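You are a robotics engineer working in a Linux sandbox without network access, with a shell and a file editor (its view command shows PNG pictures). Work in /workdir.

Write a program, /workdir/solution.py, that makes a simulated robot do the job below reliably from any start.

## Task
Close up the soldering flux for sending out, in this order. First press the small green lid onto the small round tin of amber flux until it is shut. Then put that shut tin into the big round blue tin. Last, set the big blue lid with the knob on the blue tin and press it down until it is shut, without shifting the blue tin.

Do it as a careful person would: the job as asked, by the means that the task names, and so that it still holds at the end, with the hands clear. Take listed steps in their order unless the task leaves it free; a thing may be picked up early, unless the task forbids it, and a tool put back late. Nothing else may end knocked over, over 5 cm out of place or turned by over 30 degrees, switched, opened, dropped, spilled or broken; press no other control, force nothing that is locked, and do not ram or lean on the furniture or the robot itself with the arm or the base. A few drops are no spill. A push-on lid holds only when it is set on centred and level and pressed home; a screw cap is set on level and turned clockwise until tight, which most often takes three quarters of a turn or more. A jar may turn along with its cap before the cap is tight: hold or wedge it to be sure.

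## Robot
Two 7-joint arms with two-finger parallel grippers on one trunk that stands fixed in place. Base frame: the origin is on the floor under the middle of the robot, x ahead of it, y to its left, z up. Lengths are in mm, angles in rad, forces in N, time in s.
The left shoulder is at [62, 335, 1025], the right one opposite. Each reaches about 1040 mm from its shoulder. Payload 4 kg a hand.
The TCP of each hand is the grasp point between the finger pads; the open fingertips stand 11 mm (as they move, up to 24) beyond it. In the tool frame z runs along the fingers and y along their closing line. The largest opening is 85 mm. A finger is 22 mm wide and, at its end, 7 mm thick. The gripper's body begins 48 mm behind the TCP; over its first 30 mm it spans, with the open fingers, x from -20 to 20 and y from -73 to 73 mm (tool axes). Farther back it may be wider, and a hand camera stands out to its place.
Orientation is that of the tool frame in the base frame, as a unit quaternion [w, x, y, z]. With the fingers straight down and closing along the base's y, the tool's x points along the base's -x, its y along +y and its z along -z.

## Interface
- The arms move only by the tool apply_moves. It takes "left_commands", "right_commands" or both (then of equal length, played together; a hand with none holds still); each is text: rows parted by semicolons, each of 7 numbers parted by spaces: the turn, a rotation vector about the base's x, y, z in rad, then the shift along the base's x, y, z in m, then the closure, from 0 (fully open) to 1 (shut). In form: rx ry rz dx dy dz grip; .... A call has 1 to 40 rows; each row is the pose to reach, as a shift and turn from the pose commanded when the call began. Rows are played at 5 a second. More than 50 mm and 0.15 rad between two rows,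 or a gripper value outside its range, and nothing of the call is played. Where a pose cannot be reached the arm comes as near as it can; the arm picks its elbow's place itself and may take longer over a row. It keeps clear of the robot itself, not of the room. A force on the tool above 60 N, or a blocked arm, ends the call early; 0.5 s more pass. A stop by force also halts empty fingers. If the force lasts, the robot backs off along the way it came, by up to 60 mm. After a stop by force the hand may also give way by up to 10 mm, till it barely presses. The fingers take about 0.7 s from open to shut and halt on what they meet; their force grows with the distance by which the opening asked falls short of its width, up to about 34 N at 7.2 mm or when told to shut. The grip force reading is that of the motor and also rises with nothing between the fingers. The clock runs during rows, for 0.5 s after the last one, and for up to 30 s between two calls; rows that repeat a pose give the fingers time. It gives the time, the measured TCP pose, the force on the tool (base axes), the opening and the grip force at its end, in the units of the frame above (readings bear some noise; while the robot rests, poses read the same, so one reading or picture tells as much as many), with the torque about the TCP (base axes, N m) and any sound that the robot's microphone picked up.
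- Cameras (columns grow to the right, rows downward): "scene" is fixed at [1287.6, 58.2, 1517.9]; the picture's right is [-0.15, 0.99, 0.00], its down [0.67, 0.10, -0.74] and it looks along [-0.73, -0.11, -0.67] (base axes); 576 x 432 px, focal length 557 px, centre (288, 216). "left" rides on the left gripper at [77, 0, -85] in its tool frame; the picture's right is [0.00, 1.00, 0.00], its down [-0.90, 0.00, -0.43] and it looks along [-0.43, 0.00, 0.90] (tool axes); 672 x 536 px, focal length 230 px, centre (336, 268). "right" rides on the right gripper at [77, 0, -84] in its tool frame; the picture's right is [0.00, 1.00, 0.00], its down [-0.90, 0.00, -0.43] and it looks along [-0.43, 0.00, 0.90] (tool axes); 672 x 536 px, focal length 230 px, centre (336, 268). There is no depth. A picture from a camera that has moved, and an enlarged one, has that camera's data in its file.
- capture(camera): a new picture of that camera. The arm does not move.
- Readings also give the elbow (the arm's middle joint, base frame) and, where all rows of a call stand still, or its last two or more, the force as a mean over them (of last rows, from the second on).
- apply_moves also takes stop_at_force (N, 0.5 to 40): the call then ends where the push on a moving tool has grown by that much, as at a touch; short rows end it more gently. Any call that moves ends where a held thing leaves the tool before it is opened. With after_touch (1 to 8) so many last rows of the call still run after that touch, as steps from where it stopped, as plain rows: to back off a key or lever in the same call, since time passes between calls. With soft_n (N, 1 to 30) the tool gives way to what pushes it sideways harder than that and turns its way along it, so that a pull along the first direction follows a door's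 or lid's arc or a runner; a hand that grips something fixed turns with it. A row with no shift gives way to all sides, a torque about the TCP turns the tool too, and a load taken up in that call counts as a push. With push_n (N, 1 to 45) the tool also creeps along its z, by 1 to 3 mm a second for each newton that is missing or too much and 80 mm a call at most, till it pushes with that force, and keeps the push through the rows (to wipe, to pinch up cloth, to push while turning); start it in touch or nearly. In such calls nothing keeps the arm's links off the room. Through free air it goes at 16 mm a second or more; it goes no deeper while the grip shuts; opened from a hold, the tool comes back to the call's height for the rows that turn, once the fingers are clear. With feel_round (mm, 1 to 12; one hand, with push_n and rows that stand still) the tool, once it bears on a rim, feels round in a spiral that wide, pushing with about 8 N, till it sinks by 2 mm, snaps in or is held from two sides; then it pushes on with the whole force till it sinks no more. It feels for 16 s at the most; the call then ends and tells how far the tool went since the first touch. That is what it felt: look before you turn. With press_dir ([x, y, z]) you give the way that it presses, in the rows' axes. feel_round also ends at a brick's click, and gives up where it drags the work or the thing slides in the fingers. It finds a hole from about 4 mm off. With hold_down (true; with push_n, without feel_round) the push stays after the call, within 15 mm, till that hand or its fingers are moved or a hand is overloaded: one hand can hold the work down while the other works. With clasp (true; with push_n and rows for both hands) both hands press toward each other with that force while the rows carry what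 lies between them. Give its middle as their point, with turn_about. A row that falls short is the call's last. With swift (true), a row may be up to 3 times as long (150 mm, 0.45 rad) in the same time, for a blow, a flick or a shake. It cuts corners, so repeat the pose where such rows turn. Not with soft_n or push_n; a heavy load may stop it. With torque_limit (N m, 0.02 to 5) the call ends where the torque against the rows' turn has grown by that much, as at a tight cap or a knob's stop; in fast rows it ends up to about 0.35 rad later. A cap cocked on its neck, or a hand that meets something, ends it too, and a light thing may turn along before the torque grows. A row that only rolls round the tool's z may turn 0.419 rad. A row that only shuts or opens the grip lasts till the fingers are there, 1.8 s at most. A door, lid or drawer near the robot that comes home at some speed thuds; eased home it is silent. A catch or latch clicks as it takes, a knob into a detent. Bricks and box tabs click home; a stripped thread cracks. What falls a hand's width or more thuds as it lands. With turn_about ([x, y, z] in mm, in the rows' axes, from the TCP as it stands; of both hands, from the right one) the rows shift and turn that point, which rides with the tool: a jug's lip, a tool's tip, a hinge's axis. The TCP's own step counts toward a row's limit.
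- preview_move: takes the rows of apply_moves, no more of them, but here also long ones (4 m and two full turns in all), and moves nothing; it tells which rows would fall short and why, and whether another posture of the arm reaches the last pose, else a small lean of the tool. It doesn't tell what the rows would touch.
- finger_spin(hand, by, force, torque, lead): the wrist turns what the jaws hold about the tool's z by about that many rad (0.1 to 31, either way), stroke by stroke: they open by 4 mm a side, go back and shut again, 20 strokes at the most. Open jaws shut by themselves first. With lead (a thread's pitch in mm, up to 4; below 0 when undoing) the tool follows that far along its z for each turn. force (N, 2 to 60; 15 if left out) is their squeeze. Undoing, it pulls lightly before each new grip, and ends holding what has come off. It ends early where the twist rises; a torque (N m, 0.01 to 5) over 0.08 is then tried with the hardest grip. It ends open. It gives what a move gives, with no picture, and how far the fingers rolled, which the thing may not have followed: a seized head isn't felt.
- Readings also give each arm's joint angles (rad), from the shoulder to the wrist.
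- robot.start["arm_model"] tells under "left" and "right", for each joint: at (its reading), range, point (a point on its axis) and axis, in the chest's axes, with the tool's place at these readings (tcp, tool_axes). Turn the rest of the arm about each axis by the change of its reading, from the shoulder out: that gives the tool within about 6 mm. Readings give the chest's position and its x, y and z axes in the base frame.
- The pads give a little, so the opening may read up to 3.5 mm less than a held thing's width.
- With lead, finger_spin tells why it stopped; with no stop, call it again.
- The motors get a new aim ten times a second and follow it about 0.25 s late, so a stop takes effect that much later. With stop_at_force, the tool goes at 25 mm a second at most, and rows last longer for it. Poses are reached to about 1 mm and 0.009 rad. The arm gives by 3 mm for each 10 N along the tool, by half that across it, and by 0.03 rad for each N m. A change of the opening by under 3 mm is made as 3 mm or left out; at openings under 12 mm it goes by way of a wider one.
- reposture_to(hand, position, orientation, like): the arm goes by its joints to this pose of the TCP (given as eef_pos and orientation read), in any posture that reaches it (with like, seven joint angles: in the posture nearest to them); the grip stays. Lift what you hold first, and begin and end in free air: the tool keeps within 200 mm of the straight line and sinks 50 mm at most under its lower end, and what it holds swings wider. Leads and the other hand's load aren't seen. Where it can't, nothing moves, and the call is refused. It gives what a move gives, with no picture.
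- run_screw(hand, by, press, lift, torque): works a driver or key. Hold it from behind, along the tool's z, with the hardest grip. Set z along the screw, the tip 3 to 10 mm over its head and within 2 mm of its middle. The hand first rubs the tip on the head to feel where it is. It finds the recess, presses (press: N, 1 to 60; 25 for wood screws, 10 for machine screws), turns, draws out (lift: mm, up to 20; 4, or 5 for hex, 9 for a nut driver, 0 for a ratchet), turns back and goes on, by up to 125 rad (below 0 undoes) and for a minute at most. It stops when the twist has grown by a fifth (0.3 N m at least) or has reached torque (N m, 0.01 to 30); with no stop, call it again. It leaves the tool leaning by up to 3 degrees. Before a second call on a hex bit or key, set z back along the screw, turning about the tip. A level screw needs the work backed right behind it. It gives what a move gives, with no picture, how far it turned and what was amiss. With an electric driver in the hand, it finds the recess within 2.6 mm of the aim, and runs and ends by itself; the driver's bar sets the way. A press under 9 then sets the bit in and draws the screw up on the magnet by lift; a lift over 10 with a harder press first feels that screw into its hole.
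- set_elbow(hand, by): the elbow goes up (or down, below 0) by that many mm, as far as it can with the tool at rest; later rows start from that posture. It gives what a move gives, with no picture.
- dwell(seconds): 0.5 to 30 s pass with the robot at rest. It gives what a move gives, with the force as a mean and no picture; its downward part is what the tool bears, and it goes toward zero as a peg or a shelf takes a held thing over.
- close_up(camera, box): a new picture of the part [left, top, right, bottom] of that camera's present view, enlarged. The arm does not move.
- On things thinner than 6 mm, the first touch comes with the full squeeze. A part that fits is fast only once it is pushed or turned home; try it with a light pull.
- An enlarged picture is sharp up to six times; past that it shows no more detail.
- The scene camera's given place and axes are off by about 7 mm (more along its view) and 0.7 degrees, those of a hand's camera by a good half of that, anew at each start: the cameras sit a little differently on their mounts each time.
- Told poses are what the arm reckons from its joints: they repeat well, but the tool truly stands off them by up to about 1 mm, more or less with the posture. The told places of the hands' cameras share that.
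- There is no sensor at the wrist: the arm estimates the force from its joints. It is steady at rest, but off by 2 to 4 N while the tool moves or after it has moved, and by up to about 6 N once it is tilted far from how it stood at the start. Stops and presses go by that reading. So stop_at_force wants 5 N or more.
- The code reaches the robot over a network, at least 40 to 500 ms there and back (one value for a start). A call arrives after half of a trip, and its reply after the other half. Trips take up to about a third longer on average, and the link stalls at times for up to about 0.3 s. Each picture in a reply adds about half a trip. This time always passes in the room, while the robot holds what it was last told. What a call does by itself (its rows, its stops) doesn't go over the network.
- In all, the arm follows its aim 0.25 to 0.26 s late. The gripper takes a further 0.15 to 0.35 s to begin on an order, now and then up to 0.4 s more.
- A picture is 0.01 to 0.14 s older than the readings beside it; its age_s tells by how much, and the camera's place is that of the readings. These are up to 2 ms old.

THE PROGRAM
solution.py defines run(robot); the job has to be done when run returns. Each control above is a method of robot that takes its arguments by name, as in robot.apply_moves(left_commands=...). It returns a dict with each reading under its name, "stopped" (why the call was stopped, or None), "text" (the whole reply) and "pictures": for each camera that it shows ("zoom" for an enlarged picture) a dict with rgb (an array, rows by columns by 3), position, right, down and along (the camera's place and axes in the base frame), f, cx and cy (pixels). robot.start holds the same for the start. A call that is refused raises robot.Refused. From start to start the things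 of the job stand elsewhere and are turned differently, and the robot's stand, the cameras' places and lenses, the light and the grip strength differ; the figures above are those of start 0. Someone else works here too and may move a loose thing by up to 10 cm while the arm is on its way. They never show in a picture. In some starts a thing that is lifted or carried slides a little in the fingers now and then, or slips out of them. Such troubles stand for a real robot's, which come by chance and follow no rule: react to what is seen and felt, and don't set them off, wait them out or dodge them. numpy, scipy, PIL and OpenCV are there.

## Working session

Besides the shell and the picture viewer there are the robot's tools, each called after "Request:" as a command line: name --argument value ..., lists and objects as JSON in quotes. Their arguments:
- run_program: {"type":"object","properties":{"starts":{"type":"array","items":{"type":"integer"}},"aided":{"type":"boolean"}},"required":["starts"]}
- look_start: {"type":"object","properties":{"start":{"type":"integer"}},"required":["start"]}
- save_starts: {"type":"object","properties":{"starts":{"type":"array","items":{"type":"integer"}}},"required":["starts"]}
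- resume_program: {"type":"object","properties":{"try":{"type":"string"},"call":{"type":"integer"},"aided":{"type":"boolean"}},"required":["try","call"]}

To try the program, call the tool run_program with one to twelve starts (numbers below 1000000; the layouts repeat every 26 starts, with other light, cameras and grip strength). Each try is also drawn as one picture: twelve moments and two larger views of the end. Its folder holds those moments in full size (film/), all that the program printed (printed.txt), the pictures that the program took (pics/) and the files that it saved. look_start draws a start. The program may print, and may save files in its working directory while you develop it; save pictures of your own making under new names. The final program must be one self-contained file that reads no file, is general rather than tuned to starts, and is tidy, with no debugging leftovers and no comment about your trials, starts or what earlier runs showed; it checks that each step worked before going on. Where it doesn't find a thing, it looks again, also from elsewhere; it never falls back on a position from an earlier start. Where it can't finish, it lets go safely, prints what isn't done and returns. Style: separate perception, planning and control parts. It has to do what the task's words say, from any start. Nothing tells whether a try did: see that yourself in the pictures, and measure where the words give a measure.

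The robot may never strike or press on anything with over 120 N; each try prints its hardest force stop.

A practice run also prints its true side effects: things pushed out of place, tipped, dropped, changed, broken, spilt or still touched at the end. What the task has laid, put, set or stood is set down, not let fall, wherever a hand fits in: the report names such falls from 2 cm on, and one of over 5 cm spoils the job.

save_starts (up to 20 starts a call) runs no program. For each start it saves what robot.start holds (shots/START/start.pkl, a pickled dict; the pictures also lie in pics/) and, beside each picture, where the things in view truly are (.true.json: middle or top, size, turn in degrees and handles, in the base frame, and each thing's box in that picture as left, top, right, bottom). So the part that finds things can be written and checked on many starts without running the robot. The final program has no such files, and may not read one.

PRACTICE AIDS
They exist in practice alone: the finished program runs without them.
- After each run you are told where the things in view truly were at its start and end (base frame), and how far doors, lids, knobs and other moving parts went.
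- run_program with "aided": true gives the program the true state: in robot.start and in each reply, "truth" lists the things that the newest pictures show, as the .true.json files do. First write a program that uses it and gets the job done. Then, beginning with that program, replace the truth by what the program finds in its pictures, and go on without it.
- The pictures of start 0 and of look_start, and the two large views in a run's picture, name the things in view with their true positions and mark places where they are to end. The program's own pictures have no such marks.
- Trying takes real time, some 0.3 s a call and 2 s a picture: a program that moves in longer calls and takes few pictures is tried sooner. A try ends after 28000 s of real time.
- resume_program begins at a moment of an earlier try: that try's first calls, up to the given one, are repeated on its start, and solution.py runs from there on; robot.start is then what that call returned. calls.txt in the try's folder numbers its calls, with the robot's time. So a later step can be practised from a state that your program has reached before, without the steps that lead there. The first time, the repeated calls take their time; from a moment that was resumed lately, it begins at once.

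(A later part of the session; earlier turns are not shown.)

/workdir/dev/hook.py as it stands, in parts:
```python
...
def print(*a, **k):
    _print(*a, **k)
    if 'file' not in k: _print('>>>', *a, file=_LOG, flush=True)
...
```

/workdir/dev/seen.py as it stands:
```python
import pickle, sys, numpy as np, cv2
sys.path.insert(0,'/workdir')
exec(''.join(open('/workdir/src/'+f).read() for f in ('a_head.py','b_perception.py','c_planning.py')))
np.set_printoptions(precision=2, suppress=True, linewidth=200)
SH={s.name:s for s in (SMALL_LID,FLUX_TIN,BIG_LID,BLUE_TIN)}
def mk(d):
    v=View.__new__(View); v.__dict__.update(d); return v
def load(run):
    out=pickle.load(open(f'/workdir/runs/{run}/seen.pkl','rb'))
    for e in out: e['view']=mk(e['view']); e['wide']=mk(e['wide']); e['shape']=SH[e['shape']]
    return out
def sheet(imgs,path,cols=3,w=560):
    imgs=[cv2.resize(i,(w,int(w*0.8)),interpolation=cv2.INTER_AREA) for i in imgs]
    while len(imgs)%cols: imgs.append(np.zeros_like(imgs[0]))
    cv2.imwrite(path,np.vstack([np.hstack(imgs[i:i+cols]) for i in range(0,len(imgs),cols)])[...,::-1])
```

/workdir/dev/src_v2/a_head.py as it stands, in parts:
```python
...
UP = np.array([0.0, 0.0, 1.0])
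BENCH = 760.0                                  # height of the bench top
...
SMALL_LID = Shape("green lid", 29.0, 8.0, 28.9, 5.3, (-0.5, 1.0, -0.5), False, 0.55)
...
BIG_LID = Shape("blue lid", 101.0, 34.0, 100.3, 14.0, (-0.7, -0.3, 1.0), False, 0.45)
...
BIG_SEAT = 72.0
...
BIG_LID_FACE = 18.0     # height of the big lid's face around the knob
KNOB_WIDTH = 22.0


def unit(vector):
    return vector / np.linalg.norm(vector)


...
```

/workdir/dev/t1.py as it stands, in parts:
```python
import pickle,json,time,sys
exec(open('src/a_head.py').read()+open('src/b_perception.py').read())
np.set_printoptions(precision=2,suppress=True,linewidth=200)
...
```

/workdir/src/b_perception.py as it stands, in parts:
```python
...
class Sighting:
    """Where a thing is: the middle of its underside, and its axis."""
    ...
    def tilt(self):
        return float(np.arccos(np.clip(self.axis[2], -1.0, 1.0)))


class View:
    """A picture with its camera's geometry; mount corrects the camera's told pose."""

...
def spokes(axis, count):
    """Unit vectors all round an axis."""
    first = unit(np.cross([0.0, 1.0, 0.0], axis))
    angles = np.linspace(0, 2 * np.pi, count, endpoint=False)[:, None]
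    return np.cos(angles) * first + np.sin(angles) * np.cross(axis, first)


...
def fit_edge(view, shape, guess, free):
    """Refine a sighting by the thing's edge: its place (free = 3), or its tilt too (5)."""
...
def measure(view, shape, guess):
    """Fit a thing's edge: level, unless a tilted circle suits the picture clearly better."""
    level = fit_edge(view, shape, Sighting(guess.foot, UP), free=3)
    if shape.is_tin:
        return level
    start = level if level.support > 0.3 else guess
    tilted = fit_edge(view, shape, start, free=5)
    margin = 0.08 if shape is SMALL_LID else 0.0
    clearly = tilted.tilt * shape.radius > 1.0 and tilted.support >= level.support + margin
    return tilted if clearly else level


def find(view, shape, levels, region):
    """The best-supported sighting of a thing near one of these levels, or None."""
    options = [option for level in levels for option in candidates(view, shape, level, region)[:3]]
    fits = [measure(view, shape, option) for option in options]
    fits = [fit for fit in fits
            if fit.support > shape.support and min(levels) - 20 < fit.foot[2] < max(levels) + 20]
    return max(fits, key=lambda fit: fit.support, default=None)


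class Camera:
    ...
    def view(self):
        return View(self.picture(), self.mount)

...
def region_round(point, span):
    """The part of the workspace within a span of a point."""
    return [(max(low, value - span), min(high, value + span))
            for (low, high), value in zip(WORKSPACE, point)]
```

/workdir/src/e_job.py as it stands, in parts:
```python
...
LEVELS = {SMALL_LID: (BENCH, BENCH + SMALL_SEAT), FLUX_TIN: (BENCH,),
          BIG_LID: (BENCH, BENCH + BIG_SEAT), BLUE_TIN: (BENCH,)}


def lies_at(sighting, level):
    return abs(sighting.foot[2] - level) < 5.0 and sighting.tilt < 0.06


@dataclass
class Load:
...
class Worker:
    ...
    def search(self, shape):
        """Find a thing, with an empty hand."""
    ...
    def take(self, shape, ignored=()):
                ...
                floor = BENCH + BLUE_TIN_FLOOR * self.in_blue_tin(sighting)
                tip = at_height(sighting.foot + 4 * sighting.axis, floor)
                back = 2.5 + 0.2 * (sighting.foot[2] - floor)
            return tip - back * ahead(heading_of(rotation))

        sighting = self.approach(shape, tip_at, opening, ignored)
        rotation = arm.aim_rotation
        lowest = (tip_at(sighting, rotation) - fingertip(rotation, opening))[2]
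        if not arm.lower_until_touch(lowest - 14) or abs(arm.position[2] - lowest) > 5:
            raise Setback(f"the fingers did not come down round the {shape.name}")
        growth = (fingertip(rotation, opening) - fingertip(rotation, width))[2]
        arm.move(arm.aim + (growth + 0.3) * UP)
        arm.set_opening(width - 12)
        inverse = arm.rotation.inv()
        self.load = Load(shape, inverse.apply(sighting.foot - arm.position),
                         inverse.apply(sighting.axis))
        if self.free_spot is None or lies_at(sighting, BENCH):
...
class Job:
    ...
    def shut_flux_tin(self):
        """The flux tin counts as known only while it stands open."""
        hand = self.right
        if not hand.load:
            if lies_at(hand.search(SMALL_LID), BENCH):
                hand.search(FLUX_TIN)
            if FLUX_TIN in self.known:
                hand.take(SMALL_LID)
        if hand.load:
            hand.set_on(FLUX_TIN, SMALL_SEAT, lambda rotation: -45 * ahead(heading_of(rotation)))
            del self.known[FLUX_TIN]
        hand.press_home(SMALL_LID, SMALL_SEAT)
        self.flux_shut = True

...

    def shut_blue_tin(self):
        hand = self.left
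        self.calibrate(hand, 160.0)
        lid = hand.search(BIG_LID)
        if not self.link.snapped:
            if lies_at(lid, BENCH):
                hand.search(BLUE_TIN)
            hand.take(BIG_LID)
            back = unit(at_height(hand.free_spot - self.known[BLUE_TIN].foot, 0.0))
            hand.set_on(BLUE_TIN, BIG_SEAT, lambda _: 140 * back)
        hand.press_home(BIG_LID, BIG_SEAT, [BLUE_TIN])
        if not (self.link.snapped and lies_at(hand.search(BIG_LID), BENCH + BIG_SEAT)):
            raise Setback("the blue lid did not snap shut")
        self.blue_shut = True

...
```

Request:
run_program --starts '[0,2,5,6,8,7]' --aided true

```text
start 0: the program ran to its end; ended at 209 s after 101 calls; force stops 0; side effects: none; picture: runs/016_start0/film.png
truly, at the start (base frame, mm): flux tin middle [690.0, -241.0, 769.0], turned 52.0 degrees; spares tin middle [711.0, -64.0, 802.0], turned 17.0 degrees; lid middle [740.0, 250.0, 777.0], turned -90.0 degrees
truly, at the end (base frame, mm): flux tin middle [690.0, -241.0, 769.0], turned 52.0 degrees; spares tin middle [711.0, -64.0, 802.0], turned 17.0 degrees; lid middle [741.0, 250.0, 777.0], turned -69.0 degrees; flux tin lid middle [830.0, -300.0, 764.0], turned -90.0 degrees; six volt battery middle [915.0, 395.0, 813.0], turned -93.0 degrees; torch charging plug middle [688.0, -701.0, 797.0], turned -90.0 degrees; torch slider middle [631.0, -705.0, 792.0], slid to 0.0 (shut 0.0, open 7.0); yellow torch middle [649.0, -705.0, 775.0], turned -90.0 degrees; soldering iron switch middle [649.0, -785.0, 800.0], turned to -12.0 degrees (shut -12.0, open 12.0); black meter lead middle [925.0, 233.0, 763.0]; fan bottom plate middle [1004.0, -464.0, 787.0], turned -68.0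 degrees; power strip switch middle [740.0, -785.0, 800.0], turned to 12.0 degrees (shut -12.0, open 12.0); worn power switch button middle [981.0, -578.0, 807.0], slid to -0.0 (shut 0.0, open 3.0); worn power switch middle [989.0, -564.0, 805.0], turned -118.0 degrees; black battery wire middle [1011.0, -439.0, 796.0]
truly, parts that move: torch slider slides from 0 (shut) to 7 (open) mm: 0 at the start, 0 to 0 on the way, 0 at the end; soldering iron switch turns from -12 (shut) to 12 (open) degrees: -12 at the start, -12 to -12 on the way, -12 at the end; power strip switch turns from -12 (shut) to 12 (open) degrees: 12 at the start, 12 to 12 on the way, 12 at the end; voltmeter dial turns from 0 (shut) to 90 (open) degrees: 0 at the start, 0 to 0 on the way, 0 at the end; new power switch button slides from 0 (shut) to 3 (open) mm: -0 at the start, -0 to -0 on the way, -0 at the end; worn power switch button slides from 0 (shut) to 3 (open) mm: -0 at the start, -0 to -0 on the way, -0 at the end
Setback: dropped at 140.
Setback: the blue lid does not stay in place.
Setback: the blue lid cannot be brought there level.
Not done: shutting the blue tin.

start 2: the program ran to its end; ended at 225 s after 113 calls; force stops 0; side effects: none; picture: runs/016_start2/film.png
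truly, at the start (base frame, mm): flux tin middle [811.0, -386.0, 769.0], turned 126.0 degrees; spares tin middle [728.0, 28.0, 802.0], turned -39.0 degrees; lid middle [740.0, 300.0, 777.0], turned -90.0 degrees
truly, at the end (base frame, mm): flux tin middle [811.0, -386.0, 769.0], turned 126.0 degrees; spares tin middle [728.0, 28.0, 802.0], turned -39.0 degrees; lid middle [728.0, 27.0, 849.0], turned -45.0 degrees; torch charging plug middle [688.0, -651.0, 797.0], turned -90.0 degrees; torch slider middle [631.0, -655.0, 792.0], slid to 0.0 (shut 0.0, open 7.0); yellow torch middle [649.0, -655.0, 775.0], turned -90.0 degrees; flux tin lid middle [830.0, -250.0, 764.0], turned -90.0 degrees; soldering iron switch middle [649.0, -735.0, 800.0], turned to -12.0 degrees (shut -12.0, open 12.0); power strip switch middle [740.0, -735.0, 800.0], turned to 12.0 degrees (shut -12.0, open 12.0); black meter lead middle [925.0, 283.0, 763.0]; worn power switch button middle [981.0, -528.0, 807.0], slid to -0.0 (shut 0.0, open 3.0); fan bottom plate middle [1004.0, -414.0, 787.0], turned -68.0 degrees; worn power switch middle [989.0, -514.0, 805.0], turned -118.0 degrees; soldering iron plug middle [653.0, -808.0, 810.0], turned -90.0 degrees; red battery connector middle [1011.0, -422.0, 807.0], turned -68.0 degrees; black battery wire middle [1011.0, -389.0, 796.0]
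truly, parts that move: torch slider slides from 0 (shut) to 7 (open) mm: 0 at the start, 0 to 0 on the way, 0 at the end; soldering iron switch turns from -12 (shut) to 12 (open) degrees: -12 at the start, -12 to -12 on the way, -12 at the end; power strip switch turns from -12 (shut) to 12 (open) degrees: 12 at the start, 12 to 12 on the way, 12 at the end; voltmeter dial turns from 0 (shut) to 90 (open) degrees: 0 at the start, 0 to 0 on the way, 0 at the end; new power switch button slides from 0 (shut) to 3 (open) mm: -0 at the start, -0 to -0 on the way, -0 at the end; brass wool slides from 0 (shut) to 11 (open) mm: -0 at the start, -0 to -0 on the way, -0 at the end; worn power switch button slides from 0 (shut) to 3 (open) mm: -0 at the start, -0 to -0 on the way, -0 at the end
Setback: dropped at 170.
Setback: the blue lid cannot be brought there level.
All three steps are done.

start 5: the program ran to its end; ended at 190 s after 103 calls; force stops 0; side effects: none; picture: runs/016_start5/film.png
truly, at the start (base frame, mm): flux tin middle [811.0, -357.0, 769.0], turned -74.0 degrees; spares tin middle [759.0, 33.0, 802.0], turned 96.0 degrees; lid middle [790.0, 300.0, 777.0], turned -90.0 degrees
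truly, at the end (base frame, mm): flux tin middle [811.0, -357.0, 769.0], turned -74.0 degrees; spares tin middle [759.0, 33.0, 802.0], turned 96.0 degrees; lid middle [760.0, 32.0, 849.0], turned -115.0 degrees; torch slider middle [681.0, -655.0, 792.0], slid to 0.0 (shut 0.0, open 7.0); torch charging plug middle [738.0, -651.0, 797.0], turned -90.0 degrees; yellow torch middle [699.0, -655.0, 775.0], turned -90.0 degrees; soldering iron switch middle [699.0, -735.0, 800.0], turned to -12.0 degrees (shut -12.0, open 12.0); flux tin lid middle [880.0, -250.0, 764.0], turned -90.0 degrees; power strip switch middle [791.0, -735.0, 800.0], turned to 12.0 degrees (shut -12.0, open 12.0); soldering iron plug middle [703.0, -808.0, 810.0], turned -90.0 degrees
truly, parts that move: torch slider slides from 0 (shut) to 7 (open) mm: 0 at the start, 0 to 0 on the way, 0 at the end; soldering iron switch turns from -12 (shut) to 12 (open) degrees: -12 at the start, -12 to -12 on the way, -12 at the end; power strip switch turns from -12 (shut) to 12 (open) degrees: 12 at the start, 12 to 12 on the way, 12 at the end; voltmeter dial turns from 0 (shut) to 90 (open) degrees: 0 at the start, 0 to 0 on the way, 0 at the end; new power switch button slides from 0 (shut) to 3 (open) mm: -0 at the start, -0 to -0 on the way, -0 at the end; brass wool slides from 0 (shut) to 11 (open) mm: -0 at the start, -0 to -0 on the way, -0 at the end
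Setback: dropped at 110.
Setback: the blue lid cannot be brought there level.
All three steps are done.

start 6: the program ran to its end; ended at 231 s after 109 calls; force stops 0; side effects: none; picture: runs/016_start6/film.png
truly, at the start (base frame, mm): flux tin middle [677.0, -160.0, 769.0], turned -24.0 degrees; spares tin middle [686.0, 69.0, 802.0], turned -80.0 degrees; lid middle [740.0, 300.0, 777.0], turned -90.0 degrees
truly, at the end (base frame, mm): flux tin middle [677.0, -160.0, 769.0], turned -24.0 degrees; spares tin middle [687.0, 68.0, 802.0], turned -80.0 degrees; lid middle [687.0, 68.0, 848.0], turned 9.0 degrees; torch charging plug middle [688.0, -651.0, 797.0], turned -90.0 degrees; torch slider middle [631.0, -655.0, 792.0], slid to 0.0 (shut 0.0, open 7.0); yellow torch middle [649.0, -655.0, 775.0], turned -90.0 degrees; six volt battery middle [915.0, 445.0, 813.0], turned -93.0 degrees; flux tin lid middle [830.0, -250.0, 764.0], turned -90.0 degrees; soldering iron switch middle [649.0, -735.0, 800.0], turned to -12.0 degrees (shut -12.0, open 12.0); power strip switch middle [740.0, -735.0, 800.0], turned to 12.0 degrees (shut -12.0, open 12.0); black meter lead middle [925.0, 283.0, 763.0]; worn power switch button middle [981.0, -528.0, 807.0], slid to -0.0 (shut 0.0, open 3.0); fan bottom plate middle [1004.0, -414.0, 787.0], turned -68.0 degrees; worn power switch middle [989.0, -514.0, 805.0], turned -118.0 degrees; soldering iron plug middle [653.0, -808.0, 810.0], turned -90.0 degrees; power strip cord middle [845.0, -735.0, 790.0]
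truly, parts that move: torch slider slides from 0 (shut) to 7 (open) mm: 0 at the start, 0 to 0 on the way, 0 at the end; soldering iron switch turns from -12 (shut) to 12 (open) degrees: -12 at the start, -12 to -12 on the way, -12 at the end; power strip switch turns from -12 (shut) to 12 (open) degrees: 12 at the start, 12 to 12 on the way, 12 at the end; voltmeter dial turns from 0 (shut) to 90 (open) degrees: 0 at the start, 0 to 0 on the way, 0 at the end; new power switch button slides from 0 (shut) to 3 (open) mm: -0 at the start, -0 to -0 on the way, -0 at the end; worn power switch button slides from 0 (shut) to 3 (open) mm: -0 at the start, -0 to -0 on the way, -0 at the end
Setback: dropped at 80.
Setback: the blue tin is no longer where it was.
All three steps are done.

start 8: the program ran to its end; ended at 164 s after 88 calls; force stops 0; side effects: none; picture: runs/016_start8/film.png
truly, at the start (base frame, mm): flux tin middle [757.0, -270.0, 769.0], turned 134.0 degrees; spares tin middle [733.0, 2.0, 802.0], turned -5.0 degrees; lid middle [790.0, 300.0, 777.0], turned -90.0 degrees
truly, at the end (base frame, mm): flux tin middle [757.0, -270.0, 769.0], turned 134.0 degrees; spares tin middle [733.0, 2.0, 802.0], turned -5.0 degrees; lid middle [733.0, 2.0, 849.0], turned -52.0 degrees; torch slider middle [681.0, -655.0, 792.0], slid to 0.0 (shut 0.0, open 7.0); torch charging plug middle [738.0, -651.0, 797.0], turned -90.0 degrees; yellow torch middle [699.0, -655.0, 775.0], turned -90.0 degrees; soldering iron switch middle [699.0, -735.0, 800.0], turned to -12.0 degrees (shut -12.0, open 12.0); flux tin lid middle [880.0, -250.0, 764.0], turned -90.0 degrees; six volt battery middle [965.0, 445.0, 813.0], turned -93.0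 degrees; power strip switch middle [790.0, -735.0, 800.0], turned to 12.0 degrees (shut -12.0, open 12.0); soldering iron plug middle [703.0, -808.0, 810.0], turned -90.0 degrees
truly, parts that move: torch slider slides from 0 (shut) to 7 (open) mm: 0 at the start, 0 to 0 on the way, 0 at the end; soldering iron switch turns from -12 (shut) to 12 (open) degrees: -12 at the start, -12 to -12 on the way, -12 at the end; power strip switch turns from -12 (shut) to 12 (open) degrees: 12 at the start, 12 to 12 on the way, 12 at the end; voltmeter dial turns from 0 (shut) to 90 (open) degrees: 0 at the start, 0 to 0 on the way, 0 at the end; new power switch button slides from 0 (shut) to 3 (open) mm: -0 at the start, -0 to -0 on the way, -0 at the end
Setback: dropped at 40.
All three steps are done.

start 7: the program ran to its end; ended at 162 s after 78 calls; force stops 0; side effects: none; picture: runs/016_start7/film.png
truly, at the start (base frame, mm): flux tin middle [597.0, -197.0, 769.0], turned 21.0 degrees; spares tin middle [693.0, -10.0, 802.0], turned 179.0 degrees; lid middle [690.0, 350.0, 777.0], turned -90.0 degrees
truly, at the end (base frame, mm): flux tin middle [597.0, -197.0, 769.0], turned 21.0 degrees; spares tin middle [693.0, -10.0, 802.0], turned 179.0 degrees; lid middle [693.0, -11.0, 849.0], turned -121.0 degrees; torch charging plug middle [638.0, -601.0, 797.0], turned -90.0 degrees; torch slider middle [581.0, -605.0, 792.0], slid to 0.0 (shut 0.0, open 7.0); yellow torch middle [599.0, -605.0, 775.0], turned -90.0 degrees; six volt battery middle [865.0, 495.0, 813.0], turned -93.0 degrees; soldering iron switch middle [599.0, -685.0, 800.0], turned to -12.0 degrees (shut -12.0, open 12.0); power strip switch middle [690.0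, -685.0, 800.0], turned to 12.0 degrees (shut -12.0, open 12.0); black meter lead middle [875.0, 333.0, 763.0]; flux tin lid middle [780.0, -200.0, 764.0], turned -90.0 degrees; worn power switch button middle [931.0, -478.0, 807.0], slid to -0.0 (shut 0.0, open 3.0); worn power switch middle [939.0, -464.0, 805.0], turned -118.0 degrees; power strip cord middle [795.0, -685.0, 790.0]; charger lead middle [865.0, -611.0, 778.0]; fan bottom plate middle [954.0, -364.0, 787.0], turned -68.0 degrees
truly, parts that move: voltmeter dial turns from 0 (shut) to 90 (open) degrees: 0 at the start, 0 to 0 on the way, 0 at the end; torch slider slides from 0 (shut) to 7 (open) mm: 0 at the start, 0 to 0 on the way, 0 at the end; soldering iron switch turns from -12 (shut) to 12 (open) degrees: -12 at the start, -12 to -12 on the way, -12 at the end; power strip switch turns from -12 (shut) to 12 (open) degrees: 12 at the start, 12 to 12 on the way, 12 at the end; new power switch button slides from 0 (shut) to 3 (open) mm: -0 at the start, -0 to -0 on the way, -0 at the end; worn power switch button slides from 0 (shut) to 3 (open) mm: -0 at the start, -0 to -0 on the way, -0 at the end
Setback: the left hand was stopped on its way (stopped in row 6 (left hand): the held thing left the tool; the commanded pose is now the measured one).
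All three steps are done.
```

```bash
cd /workdir; for s in 0 2 5 6 8; do echo "== $s"; awk '/dropped at/{f=1} f' runs/016_start$s/log.txt | grep "see\|>>>\|lower_until\|set_opening<take\|stopped" | sed -e 's/ j \[[^]]*\]//' -e 's/  */ /g' -e 's/shut_blue_tin/SB/; s/lower_until_touch/lower/' | cut -c1-125 | head -${N:-17}; done
```

```text
== 0
>>> Setback: dropped at 140.
 see look<_lk<search blue lid [721.89 58.37 812. ] tilt 29.9 sup 0.75 err [-0.11 -7.63 2. ] truetilt 31
 see look<_lk<search blue lid [717.54 33.31 813.96] tilt 22.1 sup 0.70 err [ -4.46 -32.69 3.96] truetilt 31
 see look<_lk<search blue lid [721.84 57.82 812.74] tilt 29.8 sup 0.73 err [-0.16 -8.18 2.74] truetilt 31
 see look<_lk<search blue lid [717.97 33.24 813.73] tilt 22.5 sup 0.70 err [ -4.03 -32.76 3.73] truetilt 31
 see look<_lk<search blue lid [721.66 58.15 812.91] tilt 29.8 sup 0.72 err [-0.34 -7.85 2.91] truetilt 31
 see look<_lk<search blue lid NONE 
 see look<_lk<search blue lid [718.03 33.22 813.69] tilt 22.9 sup 0.68 err [ -3.97 -32.78 3.69] truetilt 31
>>> Setback: the blue lid does not stay in place.
 see look<_lk<search blue lid NONE 
 see look<_lk<search blue lid [721.74 58.07 812.64] tilt 29.8 sup 0.73 err [-0.26 -7.93 2.64] truetilt 31
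 see look<_lk<search blue lid [722.28 58.91 812.05] tilt 30.4 sup 0.72 err [ 0.28 -7.09 2.05] truetilt 31
#86 t177 lower<take<SB l [724.5, 70.8, 852.3] F [0.3, 0.3, -1.9] w 45.6 ['touch']
#88 t181 set_opening<take<SB l [724.5, 70.1, 855.9] F [0.2, 0.9, 0.7] w 20.4 
 see check_load<take<SB blue lid [724.06 61.94 811.34] tilt 30.1 sup 0.72 err [ 0.06 -7.06 2.34] truetilt 30
>>> Setback: the blue lid cannot be brought there level.
#95 t195 lower<set_back<recover l [749.3, 238.9, 803.6] F [0.2, 0.3, 2.4] w 20.4 ['touch']
== 2
>>> Setback: dropped at 170.
 see look<_lk<search blue lid [738.18 167.14 805. ] tilt 24.5 sup 0.74 err [ 3.18 -26.86 1. ] truetilt 27
 see look<_lk<search blue lid [734.83 185.47 806.09] tilt 25.5 sup 0.62 err [-0.17 -8.53 2.09] truetilt 27
 see look<_lk<search blue lid [734.85 186.03 806.39] tilt 26.5 sup 0.84 err [-0.15 -7.97 2.39] truetilt 27
#51 t112 lower<take<SB l [735.3, 196.3, 846.5] F [-0.7, -0.9, 3.6] w 46.1 ['touch']
#53 t116 set_opening<take<SB l [735.0, 196.2, 849.5] F [-1.0, -1.6, 3.7] w 21.2 
 see check_load<take<SB blue lid [735.14 186.18 806.85] tilt 26.9 sup 0.74 err [ 0.14 -7.82 2.85] truetilt 27
>>> Setback: the blue lid cannot be brought there level.
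#60 t132 lower<set_back<recover l [750.9, 297.9, 803.2] F [-1.4, 0.5, 1.4] w 21.2 ['touch']
 see look<_lk<search blue lid [740.53 297.97 759.98] tilt 0.0 sup 0.94 err [ 0.53 -1.03 -0.02] truetilt 0
 see look<_lk<search blue tin [728.56 27.32 760.01] tilt 0.0 sup 0.88 err [ 0.56 -0.68 0.51] truetilt 0
 see look<_lk<search blue lid [741.07 297.95 760.3 ] tilt 0.0 sup 0.80 err [ 1.07 -1.05 0.3 ] truetilt 0
#74 t157 lower<take<SB l [739.2, 298.7, 802.8] F [1.0, 0.3, 0.5] w 46.1 ['touch']
#76 t161 set_opening<take<SB l [739.4, 298.4, 804.9] F [1.5, 0.1, -0.2] w 21.2 
 see check_load<take<SB blue lid [740.86 297.72 760.64] tilt 0.0 sup 0.69 err [ 0.86 -0.28 0.64] truetilt 0
 see look<_lk<hold_over blue tin [728.35 26.6 759.56] tilt 0.0 sup 0.68 err [ 0.35 -1.4 0.06] truetilt 0
 see check_load<load_is_level<hold_over blue lid [729.13 26.7 866.8 ] tilt 0.0 sup 0.69 err [ 1.13 -0.3 0.8 ] truetilt 0
== 5
>>> Setback: dropped at 110.
 see look<_lk<search blue lid [775.74 156.97 811.11] tilt 28.1 sup 0.70 err [ -0.26 -11.03 3.11] truetilt 30
 see look<_lk<search blue lid [775.62 159. 810.57] tilt 29.1 sup 0.72 err [-0.38 -9. 2.57] truetilt 30
#44 t93 lower<take<SB l [776.4, 169.2, 854.9] F [1.8, -0.6, 2.9] w 46.1 ['touch']
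#46 t96 set_opening<take<SB l [776.4, 169.3, 856.8] F [2.5, -2.0, -0.1] w 20.3 
 see check_load<take<SB blue lid [774.24 159.35 810.57] tilt 29.3 sup 0.75 err [-0.76 -8.65 2.57] truetilt 30
>>> Setback: the blue lid cannot be brought there level.
#53 t108 lower<set_back<recover l [794.1, 284.6, 805.5] F [0.5, -0.8, 1.4] w 20.0 ['touch']
 see look<_lk<search blue lid [790.44 298.93 759.91] tilt 0.0 sup 0.97 err [ 0.44 -0.07 -0.09] truetilt 0
 see look<_lk<search blue tin [759.64 31.86 759.87] tilt 0.0 sup 0.83 err [ 0.64 -1.14 0.37] truetilt 0
 see look<_lk<search blue lid [790.57 298.14 760.32] tilt 0.0 sup 0.83 err [ 0.57 -0.86 0.32] truetilt 0
#67 t131 lower<take<SB l [788.5, 297.9, 802.5] F [1.1, -0.6, 3.4] w 46.1 ['touch']
#69 t135 set_opening<take<SB l [788.5, 297.6, 805.0] F [1.7, -1.8, 0.7] w 21.2 
 see check_load<take<SB blue lid [790.43 296.4 760.71] tilt 0.0 sup 0.69 err [ 0.43 -1.6 0.71] truetilt 0
 see look<_lk<hold_over blue tin [759.94 31.4 760.2 ] tilt 0.0 sup 0.67 err [ 0.94 -1.6 0.7 ] truetilt 0
 see check_load<load_is_level<hold_over blue lid [759.78 31.27 867.3 ] tilt 0.0 sup 0.69 err [-0.22 -0.73 1.3 ] truetilt 0
#84 t158 lower<set_on<SB l [758.2, 32.9, 877.1] F [-1.4, 0.6, 0.6] w 21.2 ['touch']
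== 6
>>> Setback: dropped at 80.
 see look<_lk<search blue lid [709.86 194.41 810.93] tilt 27.7 sup 0.60 err [ -1.14 -10.59 3.93] truetilt 30
 see look<_lk<search blue lid [708.63 197.19 809.4 ] tilt 28.9 sup 0.74 err [-2.37 -7.81 2.4 ] truetilt 30
#44 t103 lower<take<SB l [710.7, 208.3, 851.0] F [-0.8, 0.3, -0.3] w 46.7 ['touch']
#46 t107 set_opening<take<SB l [710.7, 207.9, 854.3] F [-1.0, -1.0, 2.9] w 20.8 
 see check_load<take<SB blue lid [707.76 198.35 809.87] tilt 29.2 sup 0.74 err [-2.24 -7.65 2.87] truetilt 30
>>> Setback: the blue tin is no longer where it was.
#57 t136 lower<set_back<recover l [750.4, 308.8, 804.8] F [-2.6, 0.8, -1.3] w 20.8 ['touch']
 see look<_lk<search blue lid [739.86 302.04 759.55] tilt 0.0 sup 0.94 err [-0.14 0.04 -0.45] truetilt 0
 see look<_lk<search blue tin [686.56 68.31 759.78] tilt 0.0 sup 0.88 err [ 0.56 -0.69 0.28] truetilt 0
 see look<_lk<search blue lid [740.63 301.79 760.21] tilt 0.0 sup 0.73 err [ 0.63 -0.21 0.21] truetilt 0
#73 t166 lower<take<SB l [738.8, 301.9, 803.8] F [-4.0, 2.3, 0.1] w 45.6 ['touch']
#75 t170 set_opening<take<SB l [738.7, 302.4, 806.2] F [-1.9, 0.8, -1.7] w 20.8 
 see check_load<take<SB blue lid [740.68 302.28 760.45] tilt 0.0 sup 0.70 err [0.68 0.28 0.45] truetilt 0
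 see look<_lk<hold_over blue tin [686.48 68.11 759.62] tilt 0.0 sup 0.62 err [ 0.48 -0.89 0.12] truetilt 0
 see check_load<load_is_level<hold_over blue lid [686.56 68.6 866.65] tilt 0.0 sup 0.69 err [ 0.56 -0.4 0.65] truetilt 0
#90 t196 lower<set_on<SB l [684.9, 69.0, 877.4] F [-1.3, 1.8, -2.7] w 20.8 ['heard: snap', 'touch']
== 8
>>> Setback: dropped at 40.
 see look<_lk<search blue lid [740.36 43.84 839.4 ] tilt 10.0 sup 0.84 err [ 0.36 -3.16 0.4 ] truetilt 10
 see look<_lk<search blue lid [743.78 38.71 831.38] tilt 0.0 sup 0.46 err [ 3.78 -8.29 -7.62] truetilt 10
 see look<_lk<search blue lid [740.08 43.32 839.06] tilt 9.5 sup 0.53 err [ 0.08 -3.68 0.06] truetilt 10
 see look<_lk<search blue lid [740.44 43.8 839.73] tilt 10.1 sup 0.82 err [ 0.44 -3.2 0.73] truetilt 10
#52 t105 lower<take<SB l [741.0, 48.9, 882.7] F [-0.8, -0.9, 2.3] w 46.5 ['touch']
#54 t108 set_opening<take<SB l [740.7, 49.1, 884.9] F [-0.2, -1.1, -0.2] w 20.7 
 see check_load<take<SB blue lid [740.52 44.35 840.09] tilt 10.0 sup 0.69 err [ 0.52 -3.65 1.09] truetilt 10
 see look<_lk<hold_over blue tin [733.08 0.38 759.5 ] tilt 0.0 sup 0.68 err [ 0.08 -1.62 0. ] truetilt 0
 see check_load<load_is_level<hold_over blue lid [731.74 -1. 866.36] tilt 0.0 sup 0.68 err [-0.26 -1. 0.36] truetilt 0
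#69 t132 lower<set_on<SB l [736.8, -0.3, 877.3] F [-0.1, -0.8, 1.0] w 20.7 ['touch']
 see look<_lk<search blue lid [733.29 0.94 832.13] tilt 0.0 sup 0.70 err [ 0.29 -1.06 0.13] truetilt 0
#78 t145 lower<press_home<SB l [733.7, 1.3, 892.4] F [-0.1, -1.8, 0.8] w 0.0 ['touch']
 see look<_lk<search blue lid [733.31 0.85 831.97] tilt 0.0 sup 0.70 err [ 0.31 -1.15 -0.03] truetilt 0
>>> All three steps are done.
```

```bash
cd /workdir; python3 - <<'E'
exec(open('/workdir/dev/seen.py').read())
ims=[]
for s in (0,2,5,6,8):
    S=[e for e in load('016_start%d'%s) if e['who']=='look' and e['shape'] is BIG_LID and e['true']['tilt']>3]
    print(s,[(e['n'],e['true']['tilt']) for e in S])
    ims+= [S[0]['wide'].rgb, S[-1]['wide'].rgb] if s in (0,2,5) else [S[0]['wide'].rgb]
sheet(ims,'dev/o.png',4,420)
E
```

```text
0 [(37, 31), (41, 31), (44, 31), (48, 31), (51, 31), (55, 31), (58, 31), (62, 31), (65, 31), (69, 31), (73, 31), (76, 31), (79, 31), (83, 31)]
2 [(37, 27), (41, 27), (44, 27), (48, 27)]
5 [(37, 30), (41, 30)]
6 [(37, 30), (41, 30)]
8 [(37, 10), (41, 10), (45, 10), (49, 10)]
```

View /workdir/dev/o.png

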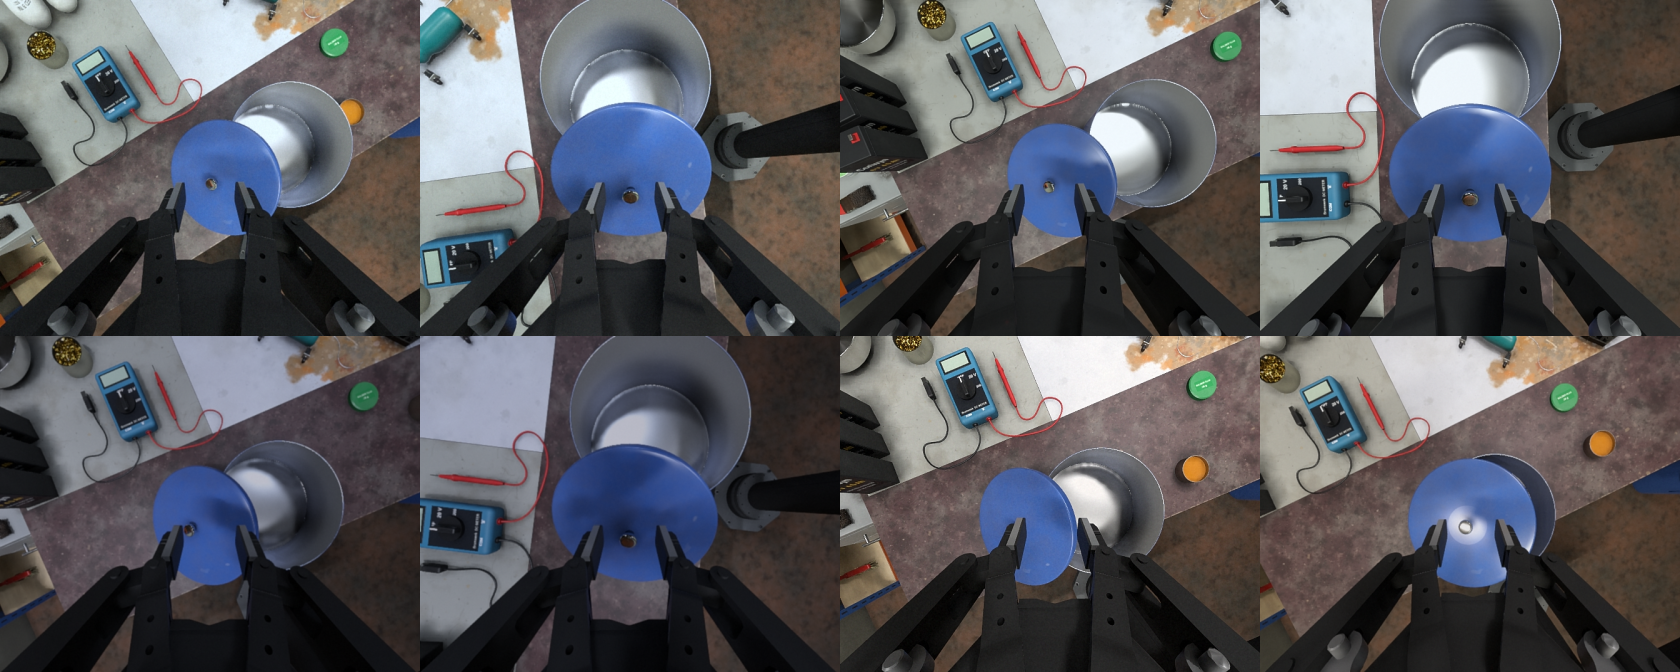

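```bash
cd /workdir; python3 - <<'E'
import pickle,glob,numpy as np
for d in sorted(glob.glob('runs/01[0-5]_*')):
    try: S=pickle.load(open(d+'/seen.pkl','rb'))
    except Exception as e: print(d,'-'); continue
    first={}
    for e in S:
        if e['true'] is not None and e['shape'] not in first: first[e['shape']]=tuple(int(v) for v in e['true']['centre'][:2])
    print(d[5:],*[first.get(k) for k in ('green lid','flux tin','blue tin','blue lid')])
E
ls runs/015_start31 | head
```

```text
010_start1 (830, -200) (700, -266) (742, -35) None
010_start2 (830, -250) (811, -386) (728, 28) None
010_start3 (830, -250) (782, -135) (728, 64) (740, 300)
010_start4 (780, -300) (804, -196) (682, -28) (690, 250)
010_start5 (880, -250) (811, -357) (759, 33) (790, 300)
010_start7 (780, -200) (597, -197) (693, -10) (690, 350)
011_start1 (830, -200) (700, -266) None None
011_start5 (880, -250) (811, -357) None None
012_start4 None None (682, -28) (690, 250)
013_start1 (830, -200) (700, -266) (742, -35) (740, 350)
013_start10 (780, -250) (638, -101) (710, 50) (690, 300)
013_start11 (780, -250) (590, -119) (680, 49) (690, 300)
013_start12 (780, -250) (598, -202) (655, 0) (690, 300)
013_start2 (830, -250) (811, -386) (728, 28) (740, 300)
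013_start6 (830, -250) (677, -160) (686, 69) (740, 300)
013_start8 (880, -250) (757, -270) (733, 2) (790, 300)
013_start9 (830, -250) (655, -208) (693, 39) (740, 300)
014_start26 (830, -300) (690, -241) (711, -64) (740, 250)
014_start27 (830, -200) (700, -266) (742, -35) (740, 350)
014_start29 (830, -250) (782, -135) (728, 64) (740, 300)
014_start30 (780, -300) (804, -196) (682, -28) (690, 250)
014_start33 (780, -200) (597, -197) (693, -10) (690, 350)
014_start36 (780, -250) (638, -101) (710, 50) (690, 300)
015_start26 (830, -300) (690, -241) (711, -64) (740, 250)
015_start28 (830, -250) (811, -386) (728, 28) (740, 300)
015_start3 (830, -250) (782, -135) (728, 64) (740, 300)
015_start31 (880, -250) (811, -357) (759, 33) (790, 300)
015_start32 (830, -250) (677, -160) (686, 69) (740, 300)
015_start33 (780, -200) (597, -197) (693, -10) (690, 350)
015_start34 (880, -250) (757, -270) (733, 2) (790, 300)
015_start7 (780, -200) (597, -197) (693, -10) (690, 350)
calls.txt
film
film.png
log.txt
pics
printed.txt
seen.pkl
solution.py
```

```bash
cd /workdir; python3 - <<'E'
def sub(f,a,b):
    s=open(f).read(); assert s.count(a)==1,(f,a,s.count(a)); open(f,'w').write(s.replace(a,b))
P='src/b_perception.py'; J='src/e_job.py'; H='src/a_head.py'
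sub(H,'KNOB_WIDTH = 22.0\n','KNOB_MIDDLE = 29.0      # height of the knob\'s widest part\nKNOB_WIDTH = 22.0\n')
sub(P,'''        return float(np.arccos(np.clip(self.axis[2], -1.0, 1.0)))
''','''        return float(np.arccos(np.clip(self.axis[2], -1.0, 1.0)))

    def lies_at(self, level):
        return abs(self.foot[2] - level) < 5.0 and self.tilt < 0.06
''')
sub(P,'''    level = fit_edge(view, shape, Sighting(guess.foot, UP), free=3)
    if shape.is_tin:
''','''    if shape is BIG_LID and guess.tilt > 0.1:
        return fit_edge(view, shape, guess, free=5)
    level = fit_edge(view, shape, Sighting(guess.foot, UP), free=3)
    if shape.is_tin:
''')
sub(P,'''def find(view, shape, levels, region):
''','''def mirrored(view, shape, sighting):
    """The other pose in which a thing's edge looks just the same."""
    middle = sighting.foot + shape.edge_height * sighting.axis - view.origin
    across = shape.edge_radius * unit(middle - (middle @ sighting.axis) * sighting.axis)
    flip = Rotation.from_rotvec(np.pi * unit(unit(middle + across) + unit(middle - across)))
    axis = flip.apply(sighting.axis)
    foot = view.origin + flip.apply(middle) - shape.edge_height * axis
    return Sighting(foot, axis, sighting.support)


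def knob_contrast(view, sighting):
    """How much less blue the place of the big lid's knob is than the face round it."""
    radii = np.array([3.0, 7.0, 16.0, 20.0])[:, None, None]
    colours = view.colours(sighting.foot + KNOB_MIDDLE * sighting.axis
                           + radii * spokes(sighting.axis, 24))
    blueness = np.median(colours[..., 2] - colours[..., 0], axis=1)
    return blueness[2:].mean() - blueness[:2].mean()


def find(view, shape, levels, region):
''')
sub(P,'''    return max(fits, key=lambda fit: fit.support, default=None)
''','''    best = max(fits, key=lambda fit: fit.support, default=None)
    if best and shape is BIG_LID and not (best.lies_at(BENCH) or best.lies_at(BENCH + BIG_SEAT)):
        return max(best, mirrored(view, shape, best), key=lambda fit: knob_contrast(view, fit))
    return best
''')
s=open(J).read()
s=s.replace('''def lies_at(sighting, level):
    return abs(sighting.foot[2] - level) < 5.0 and sighting.tilt < 0.06


''','')
import re
s=s.replace('lies_at(hand.search(SMALL_LID), BENCH)','hand.search(SMALL_LID).lies_at(BENCH)').replace('lies_at(hand.search(BIG_LID), BENCH + BIG_SEAT)','hand.search(BIG_LID).lies_at(BENCH + BIG_SEAT)')
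s=re.sub(r'(?<![.\w])lies_at\((\w+), ',r'\1.lies_at(',s)
open(J,'w').write(s)
sub(J,'''BIG_LID: (BENCH, BENCH + BIG_SEAT),''','''BIG_LID: (BENCH, BENCH + 45, BENCH + BIG_SEAT),''')
E
grep -n "lies_at" src/e_job.py
python3 - <<'E'
exec(open('/workdir/dev/seen.py').read())
for s in (0,2,5,6,8):
    for e in load('016_start%d'%s):
        if e['who']=='look' and e['shape'] is BIG_LID and e['true']['tilt']>3:
            v=e['wide']; out=[]
            for lv in ((760,832),(760,805,832),(760,795,815,832)):
                r=find(v,BIG_LID,lv,region_round(v.origin,250))
                out.append('None' if r is None else '%s %.0f k%.0f/%.0f s%.2f'%((r.foot+17*r.axis-e['true']['centre']).round(0),np.degrees(r.tilt),knob_contrast(v,r),knob_contrast(v,mirrored(v,BIG_LID,r)),r.support))
            print(s,e['n'],e['true']['tilt'],' | '.join(out))
E
```

```text
234:        if self.free_spot is None or sighting.lies_at(BENCH):
328:        if not sighting.lies_at(BENCH + seat):
384:            if hand.search(SMALL_LID).lies_at(BENCH):
430:        if not (lid.lies_at(level) and hand.in_blue_tin(lid)):
450:            if lid.lies_at(BENCH):
456:        if not (self.link.snapped and hand.search(BIG_LID).lies_at(BENCH + BIG_SEAT)):
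0 37 31 [ 1.  1. -0.] 30 k107/4 s0.85 | [ 1.  1. -1.] 29 k102/6 s0.88 | [ 1.  1. -1.] 29 k102/6 s0.88
0 41 31 None | [1. 1. 0.] 30 k99/3 s0.84 | [ 1.  1. -0.] 30 k98/2 s0.75
0 44 31 [ 1.  1. -0.] 30 k115/-4 s0.88 | [ 1.  1. -0.] 30 k115/-4 s0.88 | [ 1.  1. -0.] 30 k115/-4 s0.88
0 48 31 None | [0. 1. 0.] 30 k117/-3 s0.84 | [0. 1. 0.] 30 k117/-3 s0.84
0 51 31 [1. 1. 0.] 30 k106/2 s0.85 | [1. 1. 0.] 30 k106/2 s0.85 | [1. 1. 0.] 30 k106/2 s0.85
0 55 31 None | [1. 1. 0.] 30 k105/1 s0.84 | [ 1.  1. -0.] 30 k106/0 s0.72
0 58 31 [ 1.  2. -0.] 30 k118/-5 s0.87 | [ 1.  2. -0.] 30 k118/-5 s0.88 | [ 1.  2. -0.] 30 k118/-5 s0.88
0 62 31 None | [1. 1. 0.] 30 k110/-2 s0.82 | [1. 1. 0.] 30 k110/-2 s0.82
0 65 31 [1. 1. 1.] 30 k106/2 s0.85 | [1. 1. 1.] 30 k106/2 s0.85 | [1. 1. 1.] 30 k106/2 s0.85
0 69 31 [-6.  6. -9.] 30 k55/-5 s0.45 | [1. 1. 0.] 30 k105/1 s0.84 | [1. 1. 0.] 30 k105/1 s0.84
0 73 31 [ 1.  2. -0.] 30 k113/-4 s0.86 | [ 1.  2. -0.] 30 k114/-4 s0.88 | [ 1.  2. -0.] 30 k114/-4 s0.88
0 76 31 [  9.  -1. -11.] 27 k43/2 s0.48 | [ 1.  2. -0.] 30 k107/-5 s0.88 | [ 1.  2. -0.] 30 k107/-5 s0.88
0 79 31 [1. 1. 0.] 30 k100/1 s0.86 | [1. 1. 0.] 30 k100/1 s0.86 | [1. 1. 0.] 30 k100/1 s0.86
0 83 31 [-6.  6. -9.] 30 k64/-6 s0.46 | [ 1.  1. -0.] 30 k106/2 s0.84 | [ 1.  1. -0.] 30 k106/2 s0.68
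2 37 27 [-0. -1. -1.] 26 k96/5 s0.87 | [-0. -1. -1.] 26 k96/5 s0.87 | [-0. -1. -1.] 26 k96/5 s0.87
2 41 27 None | [ 1. -2. -0.] 25 k63/-4 s0.59 | [ 1. -2.  0.] 25 k63/-4 s0.61
2 44 27 [ 0. -1.  1.] 26 k99/-10 s0.87 | [-0. -1.  0.] 26 k98/-10 s0.88 | [-0. -1.  0.] 26 k98/-10 s0.88
2 48 27 [ 0. -0.  1.] 27 k84/-1 s0.84 | [ 0. -0.  1.] 27 k84/-1 s0.85 | [ 0. -1.  0.] 26 k84/-2 s0.88
5 37 30 [ 0. -2.  1.] 28 k85/6 s0.81 | [-0. -2.  1.] 28 k85/6 s0.82 | [ 0. -2.  1.] 28 k85/6 s0.82
5 41 30 [ 1. -1.  1.] 29 k74/5 s0.67 | [ 1. -1.  1.] 29 k74/5 s0.84 | [ 1. -1.  1.] 29 k74/5 s0.84
6 37 30 [ 0. -3.  2.] 28 k16/6 s0.83 | [ 0. -3.  2.] 28 k16/6 s0.83 | [ 0. -3.  2.] 28 k16/6 s0.83
6 41 30 [-1.  0.  0.] 29 k79/4 s0.70 | [-1.  0.  0.] 29 k79/4 s0.83 | [-1. -0.  0.] 28 k78/3 s0.72
8 37 10 [ 0. -0.  1.] 10 k35/-4 s0.83 | [ 0. -0.  1.] 10 k35/-4 s0.83 | [ 0. -0.  1.] 10 k35/-4 s0.83
8 41 10 [  5. -11.  -8.] 4 k8/4 s0.56 | [  5. -11.  -8.] 4 k8/4 s0.56 | [ 1. -0.  1.] 10 k67/5 s0.82
8 45 10 [-3. -6. -6.] 10 k34/9 s0.55 | [-3. -6. -6.] 10 k34/9 s0.55 | [-3. -6. -6.] 11 k37/9 s0.56
8 49 10 [ 6. -9. -7.] 3 k13/1 s0.58 | [ 6. -9. -7.] 2 k13/1 s0.58 | [ 0. -0.  1.] 10 k73/6 s0.81
```

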